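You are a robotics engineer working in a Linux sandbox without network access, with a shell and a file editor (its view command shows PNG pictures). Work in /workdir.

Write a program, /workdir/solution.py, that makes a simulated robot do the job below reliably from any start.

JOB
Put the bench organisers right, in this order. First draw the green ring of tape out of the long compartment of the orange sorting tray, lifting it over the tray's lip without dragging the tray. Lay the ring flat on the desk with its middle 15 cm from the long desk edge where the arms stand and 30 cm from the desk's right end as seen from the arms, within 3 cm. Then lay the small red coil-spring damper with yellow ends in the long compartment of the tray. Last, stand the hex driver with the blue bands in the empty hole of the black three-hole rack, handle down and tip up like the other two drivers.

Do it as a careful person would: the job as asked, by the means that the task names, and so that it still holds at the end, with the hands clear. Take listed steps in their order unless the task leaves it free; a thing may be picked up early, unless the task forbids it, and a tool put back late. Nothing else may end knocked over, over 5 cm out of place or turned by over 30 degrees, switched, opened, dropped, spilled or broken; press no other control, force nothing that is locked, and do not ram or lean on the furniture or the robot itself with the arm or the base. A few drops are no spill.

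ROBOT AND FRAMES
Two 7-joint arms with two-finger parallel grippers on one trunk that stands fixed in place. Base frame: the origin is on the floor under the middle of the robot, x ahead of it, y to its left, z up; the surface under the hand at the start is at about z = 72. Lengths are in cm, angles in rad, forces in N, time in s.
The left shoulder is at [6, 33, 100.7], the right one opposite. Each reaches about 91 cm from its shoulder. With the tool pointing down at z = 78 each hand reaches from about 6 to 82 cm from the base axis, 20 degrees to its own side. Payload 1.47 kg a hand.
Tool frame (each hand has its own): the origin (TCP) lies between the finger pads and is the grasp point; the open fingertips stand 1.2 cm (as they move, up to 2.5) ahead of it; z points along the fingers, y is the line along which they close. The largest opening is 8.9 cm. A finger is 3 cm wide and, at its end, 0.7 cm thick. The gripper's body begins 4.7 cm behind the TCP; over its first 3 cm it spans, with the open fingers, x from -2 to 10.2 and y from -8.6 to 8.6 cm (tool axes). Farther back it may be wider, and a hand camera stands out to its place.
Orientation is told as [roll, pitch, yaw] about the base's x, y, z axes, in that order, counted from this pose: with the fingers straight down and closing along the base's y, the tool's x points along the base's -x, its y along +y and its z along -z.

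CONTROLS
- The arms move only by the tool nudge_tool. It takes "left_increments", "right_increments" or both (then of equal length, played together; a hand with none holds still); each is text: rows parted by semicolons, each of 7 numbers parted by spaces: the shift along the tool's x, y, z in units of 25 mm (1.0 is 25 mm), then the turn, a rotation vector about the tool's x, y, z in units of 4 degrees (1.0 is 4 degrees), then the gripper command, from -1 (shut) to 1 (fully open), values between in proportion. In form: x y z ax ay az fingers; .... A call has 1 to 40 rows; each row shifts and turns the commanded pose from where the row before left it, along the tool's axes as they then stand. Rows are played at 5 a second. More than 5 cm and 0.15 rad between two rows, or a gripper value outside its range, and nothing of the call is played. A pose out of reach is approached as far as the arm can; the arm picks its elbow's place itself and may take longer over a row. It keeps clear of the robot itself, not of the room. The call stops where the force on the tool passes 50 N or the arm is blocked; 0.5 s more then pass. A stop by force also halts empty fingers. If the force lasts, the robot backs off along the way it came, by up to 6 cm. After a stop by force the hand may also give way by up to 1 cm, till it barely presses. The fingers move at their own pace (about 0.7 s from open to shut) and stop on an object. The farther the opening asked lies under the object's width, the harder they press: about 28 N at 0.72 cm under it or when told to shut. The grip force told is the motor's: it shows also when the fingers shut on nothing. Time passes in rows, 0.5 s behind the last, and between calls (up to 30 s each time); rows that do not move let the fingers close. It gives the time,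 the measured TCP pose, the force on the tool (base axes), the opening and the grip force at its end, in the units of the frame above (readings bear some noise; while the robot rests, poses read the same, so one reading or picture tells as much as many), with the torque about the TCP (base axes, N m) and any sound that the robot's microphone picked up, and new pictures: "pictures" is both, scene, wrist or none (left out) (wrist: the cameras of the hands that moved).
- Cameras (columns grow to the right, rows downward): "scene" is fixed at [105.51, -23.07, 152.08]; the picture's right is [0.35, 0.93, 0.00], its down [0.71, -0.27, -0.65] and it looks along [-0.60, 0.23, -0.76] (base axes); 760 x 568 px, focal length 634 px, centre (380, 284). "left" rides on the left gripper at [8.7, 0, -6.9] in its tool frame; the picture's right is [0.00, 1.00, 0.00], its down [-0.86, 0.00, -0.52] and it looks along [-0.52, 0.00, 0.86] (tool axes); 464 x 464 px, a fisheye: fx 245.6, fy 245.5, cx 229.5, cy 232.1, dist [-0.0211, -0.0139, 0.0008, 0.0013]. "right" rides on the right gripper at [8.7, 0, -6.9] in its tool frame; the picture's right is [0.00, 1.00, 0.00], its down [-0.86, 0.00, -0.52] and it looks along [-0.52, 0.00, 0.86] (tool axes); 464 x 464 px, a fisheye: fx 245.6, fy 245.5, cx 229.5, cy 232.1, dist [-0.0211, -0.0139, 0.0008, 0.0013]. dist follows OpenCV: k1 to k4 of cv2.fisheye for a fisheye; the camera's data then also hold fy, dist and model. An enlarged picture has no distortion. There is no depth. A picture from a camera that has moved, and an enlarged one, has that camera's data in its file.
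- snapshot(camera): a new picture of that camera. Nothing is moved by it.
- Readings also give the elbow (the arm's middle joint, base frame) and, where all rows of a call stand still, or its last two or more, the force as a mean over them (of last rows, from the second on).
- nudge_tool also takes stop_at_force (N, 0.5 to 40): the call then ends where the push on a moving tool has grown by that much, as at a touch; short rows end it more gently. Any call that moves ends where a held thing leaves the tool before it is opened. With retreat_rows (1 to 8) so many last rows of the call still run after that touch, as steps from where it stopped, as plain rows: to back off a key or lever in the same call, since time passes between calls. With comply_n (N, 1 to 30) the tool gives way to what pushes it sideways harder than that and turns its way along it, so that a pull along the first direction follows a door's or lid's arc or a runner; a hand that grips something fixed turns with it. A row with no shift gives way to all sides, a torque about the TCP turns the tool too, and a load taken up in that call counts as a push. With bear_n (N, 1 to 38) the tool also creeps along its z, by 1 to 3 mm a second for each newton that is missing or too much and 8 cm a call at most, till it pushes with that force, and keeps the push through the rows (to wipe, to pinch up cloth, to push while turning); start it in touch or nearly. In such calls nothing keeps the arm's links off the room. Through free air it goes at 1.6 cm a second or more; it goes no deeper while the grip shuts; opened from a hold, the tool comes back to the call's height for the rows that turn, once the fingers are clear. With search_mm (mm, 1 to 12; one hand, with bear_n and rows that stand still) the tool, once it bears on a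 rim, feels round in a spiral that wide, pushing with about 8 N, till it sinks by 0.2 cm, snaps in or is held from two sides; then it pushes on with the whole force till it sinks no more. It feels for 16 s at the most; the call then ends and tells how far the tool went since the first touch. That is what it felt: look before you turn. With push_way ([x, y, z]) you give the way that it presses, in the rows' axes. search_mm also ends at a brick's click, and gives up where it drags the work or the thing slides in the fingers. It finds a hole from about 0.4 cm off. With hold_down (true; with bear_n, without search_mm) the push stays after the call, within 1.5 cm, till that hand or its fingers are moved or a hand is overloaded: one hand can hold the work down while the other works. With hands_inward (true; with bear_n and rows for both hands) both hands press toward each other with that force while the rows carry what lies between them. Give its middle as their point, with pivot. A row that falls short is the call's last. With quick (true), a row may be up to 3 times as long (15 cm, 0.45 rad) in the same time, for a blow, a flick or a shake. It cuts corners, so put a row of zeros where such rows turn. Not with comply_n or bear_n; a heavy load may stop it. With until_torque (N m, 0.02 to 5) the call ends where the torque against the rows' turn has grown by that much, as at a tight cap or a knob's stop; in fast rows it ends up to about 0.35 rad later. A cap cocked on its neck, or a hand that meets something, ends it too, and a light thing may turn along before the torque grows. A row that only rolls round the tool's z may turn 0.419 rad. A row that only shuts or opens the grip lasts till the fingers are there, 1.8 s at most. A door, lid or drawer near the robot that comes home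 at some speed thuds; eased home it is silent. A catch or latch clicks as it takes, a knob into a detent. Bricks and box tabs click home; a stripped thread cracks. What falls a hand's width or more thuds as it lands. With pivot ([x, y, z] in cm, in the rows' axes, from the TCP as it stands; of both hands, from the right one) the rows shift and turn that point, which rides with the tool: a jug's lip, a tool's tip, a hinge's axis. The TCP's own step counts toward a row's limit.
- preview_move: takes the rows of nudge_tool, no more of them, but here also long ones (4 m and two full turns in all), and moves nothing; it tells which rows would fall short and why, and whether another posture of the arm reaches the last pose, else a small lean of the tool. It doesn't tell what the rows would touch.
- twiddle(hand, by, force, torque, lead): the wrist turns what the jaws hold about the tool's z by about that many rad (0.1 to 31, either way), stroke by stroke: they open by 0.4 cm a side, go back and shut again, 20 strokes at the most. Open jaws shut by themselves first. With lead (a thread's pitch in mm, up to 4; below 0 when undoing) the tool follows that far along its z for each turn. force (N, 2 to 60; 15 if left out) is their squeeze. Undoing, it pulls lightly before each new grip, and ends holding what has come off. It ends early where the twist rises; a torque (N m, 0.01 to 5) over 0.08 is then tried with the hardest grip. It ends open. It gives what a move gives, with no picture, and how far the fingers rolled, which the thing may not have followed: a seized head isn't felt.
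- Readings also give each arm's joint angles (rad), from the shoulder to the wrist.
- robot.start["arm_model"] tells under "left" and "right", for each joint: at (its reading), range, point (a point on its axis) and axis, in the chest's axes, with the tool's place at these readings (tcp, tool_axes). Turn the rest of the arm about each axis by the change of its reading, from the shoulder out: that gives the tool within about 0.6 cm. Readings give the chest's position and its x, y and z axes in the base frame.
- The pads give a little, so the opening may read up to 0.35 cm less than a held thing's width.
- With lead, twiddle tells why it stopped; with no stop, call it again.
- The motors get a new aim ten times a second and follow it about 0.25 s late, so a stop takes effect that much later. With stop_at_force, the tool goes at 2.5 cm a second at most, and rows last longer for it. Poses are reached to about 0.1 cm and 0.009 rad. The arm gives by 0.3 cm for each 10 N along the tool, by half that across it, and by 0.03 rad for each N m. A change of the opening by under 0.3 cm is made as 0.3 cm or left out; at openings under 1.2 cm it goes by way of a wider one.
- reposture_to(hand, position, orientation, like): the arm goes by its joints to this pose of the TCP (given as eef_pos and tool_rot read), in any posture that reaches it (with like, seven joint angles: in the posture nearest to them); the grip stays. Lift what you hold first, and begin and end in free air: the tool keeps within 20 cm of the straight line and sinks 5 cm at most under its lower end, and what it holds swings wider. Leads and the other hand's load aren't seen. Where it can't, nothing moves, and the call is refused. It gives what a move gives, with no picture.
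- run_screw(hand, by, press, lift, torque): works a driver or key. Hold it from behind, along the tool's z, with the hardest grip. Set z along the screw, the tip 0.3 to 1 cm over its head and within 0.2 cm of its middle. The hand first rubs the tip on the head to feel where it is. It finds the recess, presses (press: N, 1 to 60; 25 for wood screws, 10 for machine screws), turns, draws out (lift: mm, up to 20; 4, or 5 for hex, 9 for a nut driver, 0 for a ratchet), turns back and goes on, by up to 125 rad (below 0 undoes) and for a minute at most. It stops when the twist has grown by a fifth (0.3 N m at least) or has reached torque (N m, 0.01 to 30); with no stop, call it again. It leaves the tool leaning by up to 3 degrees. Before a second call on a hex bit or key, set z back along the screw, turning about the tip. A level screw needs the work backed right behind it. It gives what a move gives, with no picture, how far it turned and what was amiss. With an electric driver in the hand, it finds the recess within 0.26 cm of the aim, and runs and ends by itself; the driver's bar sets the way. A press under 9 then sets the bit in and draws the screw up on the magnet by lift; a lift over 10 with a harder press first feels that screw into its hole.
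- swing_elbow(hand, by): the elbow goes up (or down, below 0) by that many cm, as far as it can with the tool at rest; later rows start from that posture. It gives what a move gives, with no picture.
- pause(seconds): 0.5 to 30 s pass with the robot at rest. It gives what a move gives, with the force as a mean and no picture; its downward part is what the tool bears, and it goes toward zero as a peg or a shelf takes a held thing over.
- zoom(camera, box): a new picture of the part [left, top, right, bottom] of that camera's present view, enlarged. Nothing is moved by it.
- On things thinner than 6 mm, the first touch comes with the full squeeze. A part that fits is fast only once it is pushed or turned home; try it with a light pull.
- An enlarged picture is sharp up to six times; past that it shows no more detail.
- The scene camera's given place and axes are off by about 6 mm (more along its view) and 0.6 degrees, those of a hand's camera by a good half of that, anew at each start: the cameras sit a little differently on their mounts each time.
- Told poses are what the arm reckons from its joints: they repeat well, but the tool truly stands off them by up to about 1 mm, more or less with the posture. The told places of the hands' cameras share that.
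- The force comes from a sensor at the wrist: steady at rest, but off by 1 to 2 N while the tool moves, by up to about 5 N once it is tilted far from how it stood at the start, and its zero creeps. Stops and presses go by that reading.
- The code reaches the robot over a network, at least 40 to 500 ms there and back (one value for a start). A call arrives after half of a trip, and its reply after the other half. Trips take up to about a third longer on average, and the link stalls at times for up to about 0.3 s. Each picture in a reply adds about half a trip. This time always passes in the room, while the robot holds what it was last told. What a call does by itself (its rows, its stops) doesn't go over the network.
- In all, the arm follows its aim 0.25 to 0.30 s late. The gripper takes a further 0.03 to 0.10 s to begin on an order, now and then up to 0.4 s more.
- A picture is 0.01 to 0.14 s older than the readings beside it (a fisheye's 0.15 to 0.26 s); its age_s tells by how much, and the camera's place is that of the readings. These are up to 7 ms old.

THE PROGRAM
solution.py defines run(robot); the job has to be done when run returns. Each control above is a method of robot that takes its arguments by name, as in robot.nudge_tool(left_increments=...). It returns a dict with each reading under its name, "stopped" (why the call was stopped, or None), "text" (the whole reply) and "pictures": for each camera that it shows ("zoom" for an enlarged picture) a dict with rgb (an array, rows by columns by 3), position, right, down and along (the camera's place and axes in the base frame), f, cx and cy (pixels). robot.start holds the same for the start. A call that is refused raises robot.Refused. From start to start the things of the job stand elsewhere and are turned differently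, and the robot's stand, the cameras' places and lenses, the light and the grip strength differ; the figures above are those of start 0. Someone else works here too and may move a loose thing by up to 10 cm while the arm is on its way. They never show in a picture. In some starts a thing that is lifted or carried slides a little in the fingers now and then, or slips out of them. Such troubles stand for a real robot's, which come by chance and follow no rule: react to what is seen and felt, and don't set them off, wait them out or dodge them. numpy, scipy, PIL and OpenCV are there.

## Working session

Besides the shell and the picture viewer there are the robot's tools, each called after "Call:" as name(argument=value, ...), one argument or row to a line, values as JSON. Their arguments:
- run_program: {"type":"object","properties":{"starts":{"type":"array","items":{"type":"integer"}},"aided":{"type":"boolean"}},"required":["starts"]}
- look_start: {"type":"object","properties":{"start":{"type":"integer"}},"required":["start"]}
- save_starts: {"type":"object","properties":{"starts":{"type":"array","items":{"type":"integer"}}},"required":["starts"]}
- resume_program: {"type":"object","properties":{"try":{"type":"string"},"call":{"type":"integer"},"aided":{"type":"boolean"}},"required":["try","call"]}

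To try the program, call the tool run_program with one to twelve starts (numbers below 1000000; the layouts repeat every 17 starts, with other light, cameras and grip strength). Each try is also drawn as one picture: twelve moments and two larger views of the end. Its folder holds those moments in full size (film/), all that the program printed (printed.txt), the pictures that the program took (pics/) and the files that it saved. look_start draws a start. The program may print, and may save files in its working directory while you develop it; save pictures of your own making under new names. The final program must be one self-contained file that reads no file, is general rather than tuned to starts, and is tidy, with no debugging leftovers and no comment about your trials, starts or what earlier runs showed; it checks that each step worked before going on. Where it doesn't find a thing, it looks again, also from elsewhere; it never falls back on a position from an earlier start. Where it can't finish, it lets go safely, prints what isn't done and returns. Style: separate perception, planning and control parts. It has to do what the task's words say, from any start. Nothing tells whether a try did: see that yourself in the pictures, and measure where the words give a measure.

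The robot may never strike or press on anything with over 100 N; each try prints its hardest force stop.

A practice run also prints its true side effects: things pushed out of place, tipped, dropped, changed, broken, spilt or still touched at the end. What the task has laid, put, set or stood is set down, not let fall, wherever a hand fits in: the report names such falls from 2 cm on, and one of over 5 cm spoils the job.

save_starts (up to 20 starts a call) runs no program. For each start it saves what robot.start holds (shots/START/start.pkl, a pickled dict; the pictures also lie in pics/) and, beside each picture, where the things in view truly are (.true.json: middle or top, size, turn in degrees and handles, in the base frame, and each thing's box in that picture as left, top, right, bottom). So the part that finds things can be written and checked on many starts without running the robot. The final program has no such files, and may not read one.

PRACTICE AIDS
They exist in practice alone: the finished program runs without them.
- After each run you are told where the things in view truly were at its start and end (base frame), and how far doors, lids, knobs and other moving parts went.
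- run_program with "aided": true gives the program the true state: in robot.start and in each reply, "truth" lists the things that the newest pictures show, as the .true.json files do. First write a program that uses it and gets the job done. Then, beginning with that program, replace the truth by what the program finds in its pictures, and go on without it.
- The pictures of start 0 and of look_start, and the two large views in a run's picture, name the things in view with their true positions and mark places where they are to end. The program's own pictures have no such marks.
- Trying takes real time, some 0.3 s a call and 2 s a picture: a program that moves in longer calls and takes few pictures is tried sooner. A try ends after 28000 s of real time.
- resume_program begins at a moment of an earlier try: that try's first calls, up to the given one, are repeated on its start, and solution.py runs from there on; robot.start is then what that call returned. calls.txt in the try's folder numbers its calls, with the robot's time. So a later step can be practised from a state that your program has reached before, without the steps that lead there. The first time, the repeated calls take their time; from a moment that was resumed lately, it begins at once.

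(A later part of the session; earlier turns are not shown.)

Call:
run_program(
  starts=[53,54,55,56,57,58,59,60,68,69],
)

```text
start 53: the program ran to its end; ended at 211 s after 112 calls; force stops 0; side effects: none; picture: runs/029_start53/film.png
truly, at the start (base frame, cm): insulating tape middle [43.7, 10.0, 73.3], turned -90.0 degrees; desk front top [37.0, 38.0, 72.0], turned -90.0 degrees; spare damper middle [37.1, 52.1, 72.7], turned -93.0 degrees; sorting tray top [43.7, 10.0, 72.4], turned -90.0 degrees; blue banded hex driver middle [35.4, -22.0, 72.8], turned -90.0 degrees; left rack hole top [68.0, -28.8, 72.4], turned -90.0 degrees; bottle cap middle [67.5, -19.0, 82.7], turned -90.0 degrees; cleaning toothbrush middle [53.5, -20.0, 72.8], turned -87.0 degrees; rod end middle [38.1, 13.5, 72.6], turned -100.0 degrees; rod end middle [35.2, 14.0, 72.6], turned -70.0 degrees; rod end middle [37.5, 12.1, 72.6], turned -15.0 degrees; dusting brush middle [58.0, -20.0, 72.8], turned -82.0 degrees; sorting tray middle [40.0, 10.0, 73.1], turned -90.0 degrees; ball bearing middle [38.0, 7.2, 72.6], turned -90.0 degrees; ball bearing middle [35.0, 8.0, 72.6], turned -90.0 degrees; ball bearing middle [36.0, 5.7, 72.6], turned -90.0 degrees
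truly, at the end (base frame, cm): insulating tape middle [38.3, -9.3, 72.9], turned -90.0 degrees; desk front top [37.0, 38.0, 72.0], turned -90.0 degrees; spare damper middle [43.8, 9.8, 73.1], turned -90.0 degrees; sorting tray top [43.7, 10.0, 72.4], turned -90.0 degrees; blue banded hex driver middle [67.8, -28.6, 80.8], turned 89.0 degrees; left rack hole top [67.9, -28.8, 72.4], turned -90.0 degrees; large sealing ring middle [58.6, 66.3, 72.9], turned -90.0 degrees; small sealing ring middle [60.9, 66.5, 73.0], turned -89.0 degrees; wheel nut middle [56.6, 34.3, 72.7], turned -90.0 degrees
truly, parts that move: charger start button slides from 0 (shut) to 2 (open) mm: -0 at the start, -0 to -0 on the way, -0 at the end; charger mode dial turns from -35 (shut) to 35 (open) degrees: 35 at the start, 35 to 35 on the way, 35 at the end; kitchen scale tare button slides from 0 (shut) to 2 (open) mm: -0 at the start, -0 to -0 on the way, -0 at the end
All three steps are done.

start 54: the program ran to its end; ended at 240 s after 136 calls; force stops 0; side effects: none; picture: runs/029_start54/film.png
truly, at the start (base frame, cm): insulating tape middle [43.7, 15.0, 73.3], turned -90.0 degrees; desk front top [37.0, 43.0, 72.0], turned -90.0 degrees; spare damper middle [32.5, 28.2, 72.7], turned 178.0 degrees; sorting tray top [43.7, 15.0, 72.4], turned -90.0 degrees; blue banded hex driver middle [35.4, -17.0, 72.8], turned -90.0 degrees; left rack hole top [68.0, -23.8, 72.4], turned -90.0 degrees; bottle cap middle [67.5, -14.0, 82.7], turned -90.0 degrees; dusting brush middle [58.0, -15.0, 72.8], turned -82.0 degrees; cleaning toothbrush middle [53.5, -15.0, 72.8], turned -87.0 degrees; shock oil bottle middle [67.5, -14.0, 77.6], turned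 -90.0 degrees; sorting tray middle [40.0, 15.0, 73.1], turned -90.0 degrees; rod end middle [38.1, 18.5, 72.6], turned -100.0 degrees; red banded hex driver middle [68.0, -27.0, 80.8], turned -90.0 degrees; rod end middle [37.5, 17.1, 72.6], turned -15.0 degrees; ball bearing middle [38.0, 12.2, 72.6], turned -90.0 degrees; rod end middle [35.2, 19.0, 72.6], turned -70.0 degrees
truly, at the end (base frame, cm): insulating tape middle [38.0, -4.6, 72.9], turned -84.0 degrees; desk front top [37.0, 43.0, 72.0], turned -90.0 degrees; spare damper middle [43.5, 15.1, 73.1], turned 89.0 degrees; sorting tray top [43.7, 15.0, 72.4], turned -90.0 degrees; blue banded hex driver middle [68.0, -23.7, 80.8], turned 87.0 degrees; left rack hole top [68.0, -23.8, 72.4], turned -90.0 degrees; wheel nut middle [56.6, 39.3, 72.7], turned -90.0 degrees; wheel nut middle [56.6, 37.6, 72.7], turned -70.0 degrees; parts dish middle [57.5, 38.4, 72.8], turned -90.0 degrees; wheel nut middle [58.4, 39.3, 72.7], turned -50.0 degrees; large sealing ring middle [58.6, 71.3, 72.9], turned -90.0 degrees; wheel nut middle [58.4, 37.6, 72.7], turned -30.0 degrees
truly, parts that move: kitchen scale tare button slides from 0 (shut) to 2 (open) mm: -0 at the start, -0 to -0 on the way, -0 at the end; charger start button slides from 0 (shut) to 2 (open) mm: -0 at the start, -0 to -0 on the way, -0 at the end; charger mode dial turns from -35 (shut) to 35 (open) degrees: 35 at the start, 35 to 35 on the way, 35 at the end
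Setback: stopped in row 1 (right hand): the held thing left the tool
All three steps are done.

start 55: the program ran to its end; ended at 178 s after 108 calls; force stops 0; side effects: none; picture: runs/029_start55/film.png
truly, at the start (base frame, cm): insulating tape middle [38.7, 10.0, 73.3], turned -90.0 degrees; desk front top [32.0, 38.0, 72.0], turned -90.0 degrees; spare damper middle [41.0, 36.1, 72.7], turned -95.0 degrees; sorting tray top [38.7, 10.0, 72.4], turned -90.0 degrees; blue banded hex driver middle [30.4, -22.0, 72.8], turned -90.0 degrees; left rack hole top [63.0, -28.8, 72.4], turned -90.0 degrees; bottle cap middle [62.5, -19.0, 82.7], turned -90.0 degrees; red banded hex driver middle [63.0, -32.0, 80.8], turned -90.0 degrees; silver banded hex driver middle [63.0, -35.2, 80.8], turned -90.0 degrees; shock oil bottle middle [62.5, -19.0, 77.6], turned -90.0 degrees; driver rack middle [63.0, -32.0, 74.5], turned -90.0 degrees; dusting brush middle [53.0, -20.0, 72.8], turned -82.0 degrees; kitchen scale tare button middle [68.4, -15.5, 73.9], slid to -0.0 (shut 0.0, open 0.2); cell checker middle [53.0, 11.0, 73.2], turned -98.0 degrees; cleaning toothbrush middle [48.5, -20.0, 72.8], turned -87.0 degrees; sorting tray middle [35.0, 10.0, 73.1], turned -90.0 degrees
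truly, at the end (base frame, cm): insulating tape middle [32.7, -9.7, 72.9], turned -90.0 degrees; desk front top [32.0, 38.0, 72.0], turned -90.0 degrees; spare damper middle [38.6, 10.2, 73.1], turned -89.0 degrees; sorting tray top [38.7, 10.0, 72.4], turned -90.0 degrees; blue banded hex driver middle [63.1, -29.0, 80.8], turned 76.0 degrees; left rack hole top [63.0, -28.8, 72.4], turned -90.0 degrees; large sealing ring middle [53.6, 66.3, 72.9], turned -90.0 degrees; socket spanner middle [57.1, 69.7, 73.2], turned -125.0 degrees; wheel nut middle [51.6, 34.3, 72.7], turned -90.0 degrees; motor mount middle [55.0, 73.1, 73.2], turned -110.0 degrees; bag zip strip middle [61.1, 58.5, 72.5], turned -90.0 degrees; wheel nut middle [51.6, 32.6, 72.7], turned -70.0 degrees; wheel nut middle [53.4, 34.3, 72.7], turned -50.0 degrees; parts dish middle [52.5, 33.4, 72.8], turned -90.0 degrees; wheel nut middle [53.4, 32.6, 72.7], turned -30.0 degrees; foam tape pad middle [55.5, 77.9, 73.2], turned -118.0 degrees
truly, parts that move: kitchen scale tare button slides from 0 (shut) to 2 (open) mm: -0 at the start, -0 to -0 on the way, -0 at the end; charger start button slides from 0 (shut) to 2 (open) mm: -0 at the start, -0 to -0 on the way, -0 at the end; charger mode dial turns from -35 (shut) to 35 (open) degrees: 35 at the start, 35 to 35 on the way, 35 at the end
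All three steps are done.

start 56: the program ran to its end; ended at 190 s after 115 calls; force stops 0; side effects: none; picture: runs/029_start56/film.png
truly, at the start (base frame, cm): insulating tape middle [43.7, 15.0, 73.3], turned -90.0 degrees; desk front top [37.0, 43.0, 72.0], turned -90.0 degrees; spare damper middle [42.1, 28.4, 72.7], turned 107.0 degrees; sorting tray top [43.7, 15.0, 72.4], turned -90.0 degrees; blue banded hex driver middle [35.4, -17.0, 72.8], turned -90.0 degrees; left rack hole top [68.0, -23.8, 72.4], turned -90.0 degrees; sorting tray middle [40.0, 15.0, 73.1], turned -90.0 degrees; rod end middle [38.1, 18.5, 72.6], turned -100.0 degrees; rod end middle [37.5, 17.1, 72.6], turned -15.0 degrees; ball bearing middle [38.0, 12.2, 72.6], turned -90.0 degrees; silver banded hex driver middle [68.0, -30.2, 80.8], turned -90.0 degrees; red banded hex driver middle [68.0, -27.0, 80.8], turned -90.0 degrees; cell checker middle [58.0, 16.0, 73.2], turned -98.0 degrees; bottle cap middle [67.5, -14.0, 82.7], turned -90.0 degrees; rod end middle [35.2, 19.0, 72.6], turned -70.0 degrees; ball bearing middle [36.0, 10.7, 72.6], turned -90.0 degrees
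truly, at the end (base frame, cm): insulating tape middle [37.9, -4.5, 72.9], turned -90.0 degrees; desk front top [37.0, 43.0, 72.0], turned -90.0 degrees; spare damper middle [42.9, 14.7, 73.1], turned 89.0 degrees; sorting tray top [43.7, 15.0, 72.4], turned -90.0 degrees; blue banded hex driver middle [68.0, -23.9, 80.8], turned 89.0 degrees; left rack hole top [68.0, -23.8, 72.4], turned -90.0 degrees; parts dish middle [57.5, 38.4, 72.8], turned -90.0 degrees; large sealing ring middle [58.6, 71.3, 72.9], turned -90.0 degrees
truly, parts that move: kitchen scale tare button slides from 0 (shut) to 2 (open) mm: -0 at the start, -0 to -0 on the way, -0 at the end; charger mode dial turns from -35 (shut) to 35 (open) degrees: 35 at the start, 35 to 35 on the way, 35 at the end; charger start button slides from 0 (shut) to 2 (open) mm: -0 at the start, -0 to -0 on the way, -0 at the end
Setback: the rack's empty hole is not where it was seen
All three steps are done.

start 57: the program ran to its end; ended at 160 s after 108 calls; force stops 0; side effects: none; picture: runs/029_start57/film.png
truly, at the start (base frame, cm): insulating tape middle [38.7, 10.0, 73.3], turned -90.0 degrees; desk front top [32.0, 38.0, 72.0], turned -90.0 degrees; spare damper middle [40.3, 25.9, 72.7], turned 19.0 degrees; sorting tray top [38.7, 10.0, 72.4], turned -90.0 degrees; blue banded hex driver middle [30.4, -22.0, 72.8], turned -90.0 degrees; left rack hole top [63.0, -28.8, 72.4], turned -90.0 degrees; charger start button middle [64.2, 18.1, 76.2], slid to -0.0 (shut 0.0, open 0.2); cell checker middle [53.0, 11.0, 73.2], turned -98.0 degrees; charger mode dial middle [64.2, 21.4, 77.0], turned to 35.0 degrees (shut -35.0, open 35.0); measuring cup middle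 [62.5, 2.5, 75.0], turned -90.0 degrees; balance board middle [58.5, 27.5, 72.8], turned -90.0 degrees; bottle cap middle [62.5, -19.0, 82.7], turned -90.0 degrees; sponge middle [53.0, -1.0, 73.6]; battery charger middle [67.0, 23.0, 74.6], turned -90.0 degrees; silver banded hex driver middle [63.0, -35.2, 80.8], turned -90.0 degrees; red banded hex driver middle [63.0, -32.0, 80.8], turned -90.0 degrees
truly, at the end (base frame, cm): insulating tape middle [32.7, -9.4, 72.9], turned -90.0 degrees; desk front top [32.0, 38.0, 72.0], turned -90.0 degrees; spare damper middle [38.8, 9.9, 73.1], turned 90.0 degrees; sorting tray top [38.7, 10.0, 72.4], turned -90.0 degrees; blue banded hex driver middle [63.0, -29.0, 80.8], turned 74.0 degrees; left rack hole top [63.0, -28.8, 72.4], turned -90.0 degrees; large sealing ring middle [53.6, 66.3, 72.9], turned -90.0 degrees; socket spanner middle [57.1, 69.7, 73.2], turned -125.0 degrees; wheel nut middle [51.6, 34.3, 72.7], turned -90.0 degrees; motor mount middle [55.0, 73.1, 73.2], turned -110.0 degrees; bag zip strip middle [61.1, 58.5, 72.5], turned -90.0 degrees; wheel nut middle [51.6, 32.6, 72.7], turned -70.0 degrees; parts dish middle [52.5, 33.4, 72.8], turned -90.0 degrees; wheel nut middle [53.4, 32.6, 72.7], turned -30.0 degrees; foam tape pad middle [55.5, 77.9, 73.2], turned -118.0 degrees
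truly, parts that move: charger start button slides from 0 (shut) to 2 (open) mm: -0 at the start, -0 to -0 on the way, -0 at the end; charger mode dial turns from -35 (shut) to 35 (open) degrees: 35 at the start, 35 to 35 on the way, 35 at the end; kitchen scale tare button slides from 0 (shut) to 2 (open) mm: -0 at the start, -0 to -0 on the way, -0 at the end
All three steps are done.

start 58: the program ran to its end; ended at 225 s after 140 calls; force stops 0; side effects: none; picture: runs/029_start58/film.png
truly, at the start (base frame, cm): insulating tape middle [38.7, 15.0, 73.3], turned -90.0 degrees; desk front top [32.0, 43.0, 72.0], turned -90.0 degrees; spare damper middle [35.3, 28.8, 72.7], turned 136.0 degrees; sorting tray top [38.7, 15.0, 72.4], turned -90.0 degrees; blue banded hex driver middle [30.4, -17.0, 72.8], turned -90.0 degrees; left rack hole top [63.0, -23.8, 72.4], turned -90.0 degrees; bottle cap middle [62.5, -14.0, 82.7], turned -90.0 degrees; red banded hex driver middle [63.0, -27.0, 80.8], turned -90.0 degrees; silver banded hex driver middle [63.0, -30.2, 80.8], turned -90.0 degrees; driver rack middle [63.0, -27.0, 74.5], turned -90.0 degrees; shock oil bottle middle [62.5, -14.0, 77.6], turned -90.0 degrees; dusting brush middle [53.0, -15.0, 72.8], turned -82.0 degrees; cleaning toothbrush middle [48.5, -15.0, 72.8], turned -87.0 degrees; charger mode dial middle [64.2, 26.4, 77.0], turned to 35.0 degrees (shut -35.0, open 35.0); charger start button middle [64.2, 23.1, 76.2], slid to -0.0 (shut 0.0, open 0.2); cell checker middle [53.0, 16.0, 73.2], turned -98.0 degrees
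truly, at the end (base frame, cm): insulating tape middle [33.0, -5.1, 72.9], turned -90.0 degrees; desk front top [32.0, 43.0, 72.0], turned -90.0 degrees; spare damper middle [39.1, 14.9, 73.1], turned 89.0 degrees; sorting tray top [38.7, 15.0, 72.4], turned -90.0 degrees; blue banded hex driver middle [63.0, -23.8, 80.8], turned 85.0 degrees; left rack hole top [63.0, -23.8, 72.4], turned -90.0 degrees; wheel nut middle [51.6, 39.3, 72.7], turned -90.0 degrees; wheel nut middle [51.6, 37.6, 72.7], turned -70.0 degrees; wheel nut middle [53.4, 39.3, 72.7], turned -50.0 degrees; large sealing ring middle [53.6, 71.3, 72.9], turned -90.0 degrees; parts dish middle [52.5, 38.4, 72.8], turned -90.0 degrees; wheel nut middle [53.4, 37.6, 72.7], turned -30.0 degrees; bag zip strip middle [61.1, 63.5, 72.5], turned -90.0 degrees; socket spanner middle [57.1, 74.7, 73.2], turned -125.0 degrees; motor mount middle [55.0, 78.1, 73.2], turned -110.0 degrees
truly, parts that move: charger mode dial turns from -35 (shut) to 35 (open) degrees: 35 at the start, 35 to 35 on the way, 35 at the end; charger start button slides from 0 (shut) to 2 (open) mm: -0 at the start, -0 to -0 on the way, -0 at the end; kitchen scale tare button slides from 0 (shut) to 2 (open) mm: -0 at the start, -0 to -0 on the way, -0 at the end
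Setback: the blue-banded driver is not where it was seen
All three steps are done.

start 59: the program ran to its end; ended at 156 s after 105 calls; force stops 0; side effects: none; picture: runs/029_start59/film.png
truly, at the start (base frame, cm): insulating tape middle [38.7, 10.0, 73.3], turned -90.0 degrees; desk front top [32.0, 38.0, 72.0], turned -90.0 degrees; spare damper middle [27.5, 29.6, 72.7], turned 133.0 degrees; sorting tray top [38.7, 10.0, 72.4], turned -90.0 degrees; blue banded hex driver middle [30.4, -22.0, 72.8], turned -90.0 degrees; left rack hole top [63.0, -28.8, 72.4], turned -90.0 degrees; bottle cap middle [62.5, -19.0, 82.7], turned -90.0 degrees; red banded hex driver middle [63.0, -32.0, 80.8], turned -90.0 degrees; silver banded hex driver middle [63.0, -35.2, 80.8], turned -90.0 degrees; driver rack middle [63.0, -32.0, 74.5], turned -90.0 degrees; shock oil bottle middle [62.5, -19.0, 77.6], turned -90.0 degrees; dusting brush middle [53.0, -20.0, 72.8], turned -82.0 degrees; cleaning toothbrush middle [48.5, -20.0, 72.8], turned -87.0 degrees; kitchen scale tare button middle [68.4, -15.5, 73.9], slid to -0.0 (shut 0.0, open 0.2); rod end middle [33.1, 13.5, 72.6], turned -100.0 degrees; sorting tray middle [35.0, 10.0, 73.1], turned -90.0 degrees
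truly, at the end (base frame, cm): insulating tape middle [33.0, -9.9, 72.9], turned -90.0 degrees; desk front top [32.0, 38.0, 72.0], turned -90.0 degrees; spare damper middle [38.9, 9.7, 73.1], turned 89.0 degrees; sorting tray top [38.7, 10.0, 72.4], turned -90.0 degrees; blue banded hex driver middle [63.0, -28.9, 80.8], turned 73.0 degrees; left rack hole top [63.0, -28.8, 72.4], turned -90.0 degrees; large sealing ring middle [53.6, 66.3, 72.9], turned -90.0 degrees; socket spanner middle [57.1, 69.7, 73.2], turned -125.0 degrees; wheel nut middle [51.6, 34.3, 72.7], turned -90.0 degrees; motor mount middle [55.0, 73.1, 73.2], turned -110.0 degrees; bag zip strip middle [61.1, 58.5, 72.5], turned -90.0 degrees; wheel nut middle [51.6, 32.6, 72.7], turned -70.0 degrees; wheel nut middle [53.4, 34.3, 72.7], turned -50.0 degrees; parts dish middle [52.5, 33.4, 72.8], turned -90.0 degrees; wheel nut middle [53.4, 32.6, 72.7], turned -30.0 degrees; foam tape pad middle [55.5, 77.9, 73.2], turned -118.0 degrees
truly, parts that move: kitchen scale tare button slides from 0 (shut) to 2 (open) mm: -0 at the start, -0 to -0 on the way, -0 at the end; charger mode dial turns from -35 (shut) to 35 (open) degrees: 35 at the start, 35 to 35 on the way, 35 at the end; charger start button slides from 0 (shut) to 2 (open) mm: -0 at the start, -0 to -0 on the way, -0 at the end
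All three steps are done.

start 60: the program ran to its end; ended at 191 s after 111 calls; force stops 0; side effects: none; picture: runs/029_start60/film.png
truly, at the start (base frame, cm): insulating tape middle [38.7, 10.0, 73.3], turned -90.0 degrees; desk front top [32.0, 38.0, 72.0], turned -90.0 degrees; spare damper middle [30.1, 23.1, 72.7], turned -154.0 degrees; sorting tray top [38.7, 10.0, 72.4], turned -90.0 degrees; blue banded hex driver middle [30.4, -22.0, 72.8], turned -90.0 degrees; left rack hole top [63.0, -28.8, 72.4], turned -90.0 degrees; bottle cap middle [62.5, -19.0, 82.7], turned -90.0 degrees; red banded hex driver middle [63.0, -32.0, 80.8], turned -90.0 degrees; cleaning toothbrush middle [48.5, -20.0, 72.8], turned -87.0 degrees; dusting brush middle [53.0, -20.0, 72.8], turned -82.0 degrees; silver banded hex driver middle [63.0, -35.2, 80.8], turned -90.0 degrees; cell checker middle [53.0, 11.0, 73.2], turned -98.0 degrees; sponge middle [53.0, -1.0, 73.6]; sorting tray middle [35.0, 10.0, 73.1], turned -90.0 degrees; shock oil bottle middle [62.5, -19.0, 77.6], turned -90.0 degrees; driver rack middle [63.0, -32.0, 74.5], turned -90.0 degrees
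truly, at the end (base frame, cm): insulating tape middle [33.8, -9.2, 72.9], turned -90.0 degrees; desk front top [32.0, 38.0, 72.0], turned -90.0 degrees; spare damper middle [38.5, 10.3, 73.1], turned -90.0 degrees; sorting tray top [38.7, 10.0, 72.4], turned -90.0 degrees; blue banded hex driver middle [63.0, -28.9, 80.8], turned 88.0 degrees; left rack hole top [63.0, -28.8, 72.4], turned -90.0 degrees; large sealing ring middle [53.6, 66.3, 72.9], turned -90.0 degrees; socket spanner middle [57.1, 69.7, 73.2], turned -125.0 degrees; motor mount middle [55.0, 73.1, 73.2], turned -110.0 degrees; bag zip strip middle [61.1, 58.5, 72.5], turned -90.0 degrees; parts dish middle [52.5, 33.4, 72.8], turned -90.0 degrees; foam tape pad middle [55.5, 77.9, 73.2], turned -118.0 degrees
truly, parts that move: kitchen scale tare button slides from 0 (shut) to 2 (open) mm: -0 at the start, -0 to -0 on the way, -0 at the end; charger mode dial turns from -35 (shut) to 35 (open) degrees: 35 at the start, 35 to 35 on the way, 35 at the end
All three steps are done.

start 68: the program ran to its end; ended at 198 s after 104 calls; force stops 0; side effects: none; picture: runs/029_start68/film.png
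truly, at the start (base frame, cm): insulating tape middle [43.7, 5.0, 73.3], turned -90.0 degrees; desk front top [37.0, 33.0, 72.0], turned -90.0 degrees; spare damper middle [49.5, 36.5, 72.7], turned -115.0 degrees; sorting tray top [43.7, 5.0, 72.4], turned -90.0 degrees; blue banded hex driver middle [35.4, -27.0, 72.8], turned -90.0 degrees; left rack hole top [68.0, -33.8, 72.4], turned -90.0 degrees; bottle cap middle [67.5, -24.0, 82.7], turned -90.0 degrees; red banded hex driver middle [68.0, -37.0, 80.8], turned -90.0 degrees; dusting brush middle [58.0, -25.0, 72.8], turned -82.0 degrees; cleaning toothbrush middle [53.5, -25.0, 72.8], turned -87.0 degrees; silver banded hex driver middle [68.0, -40.2, 80.8], turned -90.0 degrees; shock oil bottle middle [67.5, -24.0, 77.6], turned -90.0 degrees; driver rack middle [68.0, -37.0, 74.5], turned -90.0 degrees; sorting tray middle [40.0, 5.0, 73.1], turned -90.0 degrees; rod end middle [38.1, 8.5, 72.6], turned -100.0 degrees; rod end middle [37.5, 7.1, 72.6], turned -15.0 degrees
truly, at the end (base frame, cm): insulating tape middle [38.3, -14.8, 72.9], turned -90.0 degrees; desk front top [37.0, 33.0, 72.0], turned -90.0 degrees; spare damper middle [43.8, 4.7, 73.1], turned -91.0 degrees; sorting tray top [43.7, 5.0, 72.4], turned -90.0 degrees; blue banded hex driver middle [68.1, -33.8, 80.8], turned 88.0 degrees; left rack hole top [68.0, -33.8, 72.4], turned -90.0 degrees; large sealing ring middle [58.6, 61.3, 72.9], turned -90.0 degrees; motor mount middle [60.0, 68.1, 73.2], turned -110.0 degrees; socket spanner middle [62.1, 64.7, 73.2], turned -125.0 degrees
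truly, parts that move: kitchen scale tare button slides from 0 (shut) to 2 (open) mm: -0 at the start, -0 to -0 on the way, -0 at the end; charger mode dial turns from -35 (shut) to 35 (open) degrees: 35 at the start, 35 to 35 on the way, 35 at the end; charger start button slides from 0 (shut) to 2 (open) mm: -0 at the start, -0 to -0 on the way, -0 at the end
All three steps are done.

start 69: the program ran to its end; ended at 190 s after 116 calls; force stops 0; side effects: none; picture: runs/029_start69/film.png
truly, at the start (base frame, cm): insulating tape middle [43.7, 10.0, 73.3], turned -90.0 degrees; desk front top [37.0, 38.0, 72.0], turned -90.0 degrees; spare damper middle [25.4, 7.7, 72.7], turned -61.0 degrees; sorting tray top [43.7, 10.0, 72.4], turned -90.0 degrees; blue banded hex driver middle [35.4, -22.0, 72.8], turned -90.0 degrees; left rack hole top [68.0, -28.8, 72.4], turned -90.0 degrees; cell checker middle [58.0, 11.0, 73.2], turned -98.0 degrees; charger start button middle [69.2, 18.1, 76.2], slid to -0.0 (shut 0.0, open 0.2); charger mode dial middle [69.2, 21.4, 77.0], turned to 35.0 degrees (shut -35.0, open 35.0); sponge middle [58.0, -1.0, 73.6]; sorting tray middle [40.0, 10.0, 73.1], turned -90.0 degrees; rod end middle [38.1, 13.5, 72.6], turned -100.0 degrees; measuring cup middle [67.5, 2.5, 75.0], turned -90.0 degrees; rod end middle [37.5, 12.1, 72.6], turned -15.0 degrees; ball bearing middle [38.0, 7.2, 72.6], turned -90.0 degrees; rod end middle [35.2, 14.0, 72.6], turned -70.0 degrees
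truly, at the end (base frame, cm): insulating tape middle [37.5, -8.8, 72.9], turned -90.0 degrees; desk front top [37.0, 38.0, 72.0], turned -90.0 degrees; spare damper middle [43.7, 10.2, 73.1], turned -89.0 degrees; sorting tray top [43.7, 10.0, 72.4], turned -90.0 degrees; blue banded hex driver middle [68.0, -28.7, 80.8], turned 75.0 degrees; left rack hole top [68.0, -28.8, 72.4], turned -90.0 degrees; large sealing ring middle [58.6, 66.3, 72.9], turned -90.0 degrees
truly, parts that move: charger start button slides from 0 (shut) to 2 (open) mm: -0 at the start, -0 to -0 on the way, -0 at the end; charger mode dial turns from -35 (shut) to 35 (open) degrees: 35 at the start, 35 to 35 on the way, 35 at the end; kitchen scale tare button slides from 0 (shut) to 2 (open) mm: -0 at the start, -0 to -0 on the way, -0 at the end
All three steps are done.
```

View /workdir/runs/029_start54/film.png

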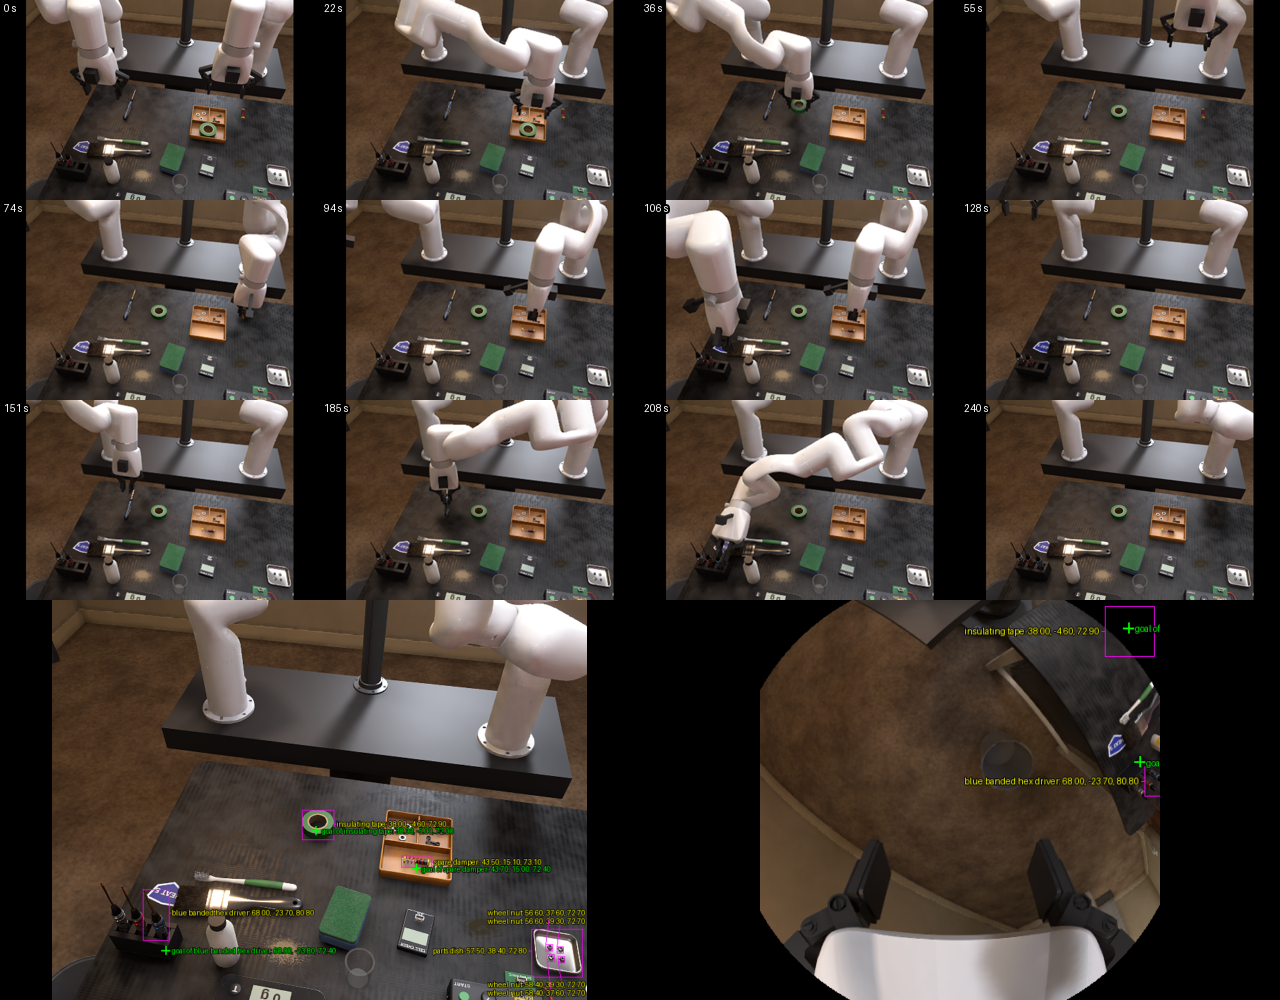

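```bash
cd /workdir/runs; grep -n -B4 -A2 "left the tool" 029_start54/calls.txt | cut -c1-220; wc -l 029_start54/calls.txt; head -3 029_start54/calls.txt | cut -c1-200
```

```text
136 029_start54/calls.txt
1 1.6 s reposture_to
2 1.8 s snapshot
3 3.1 s zoom
```

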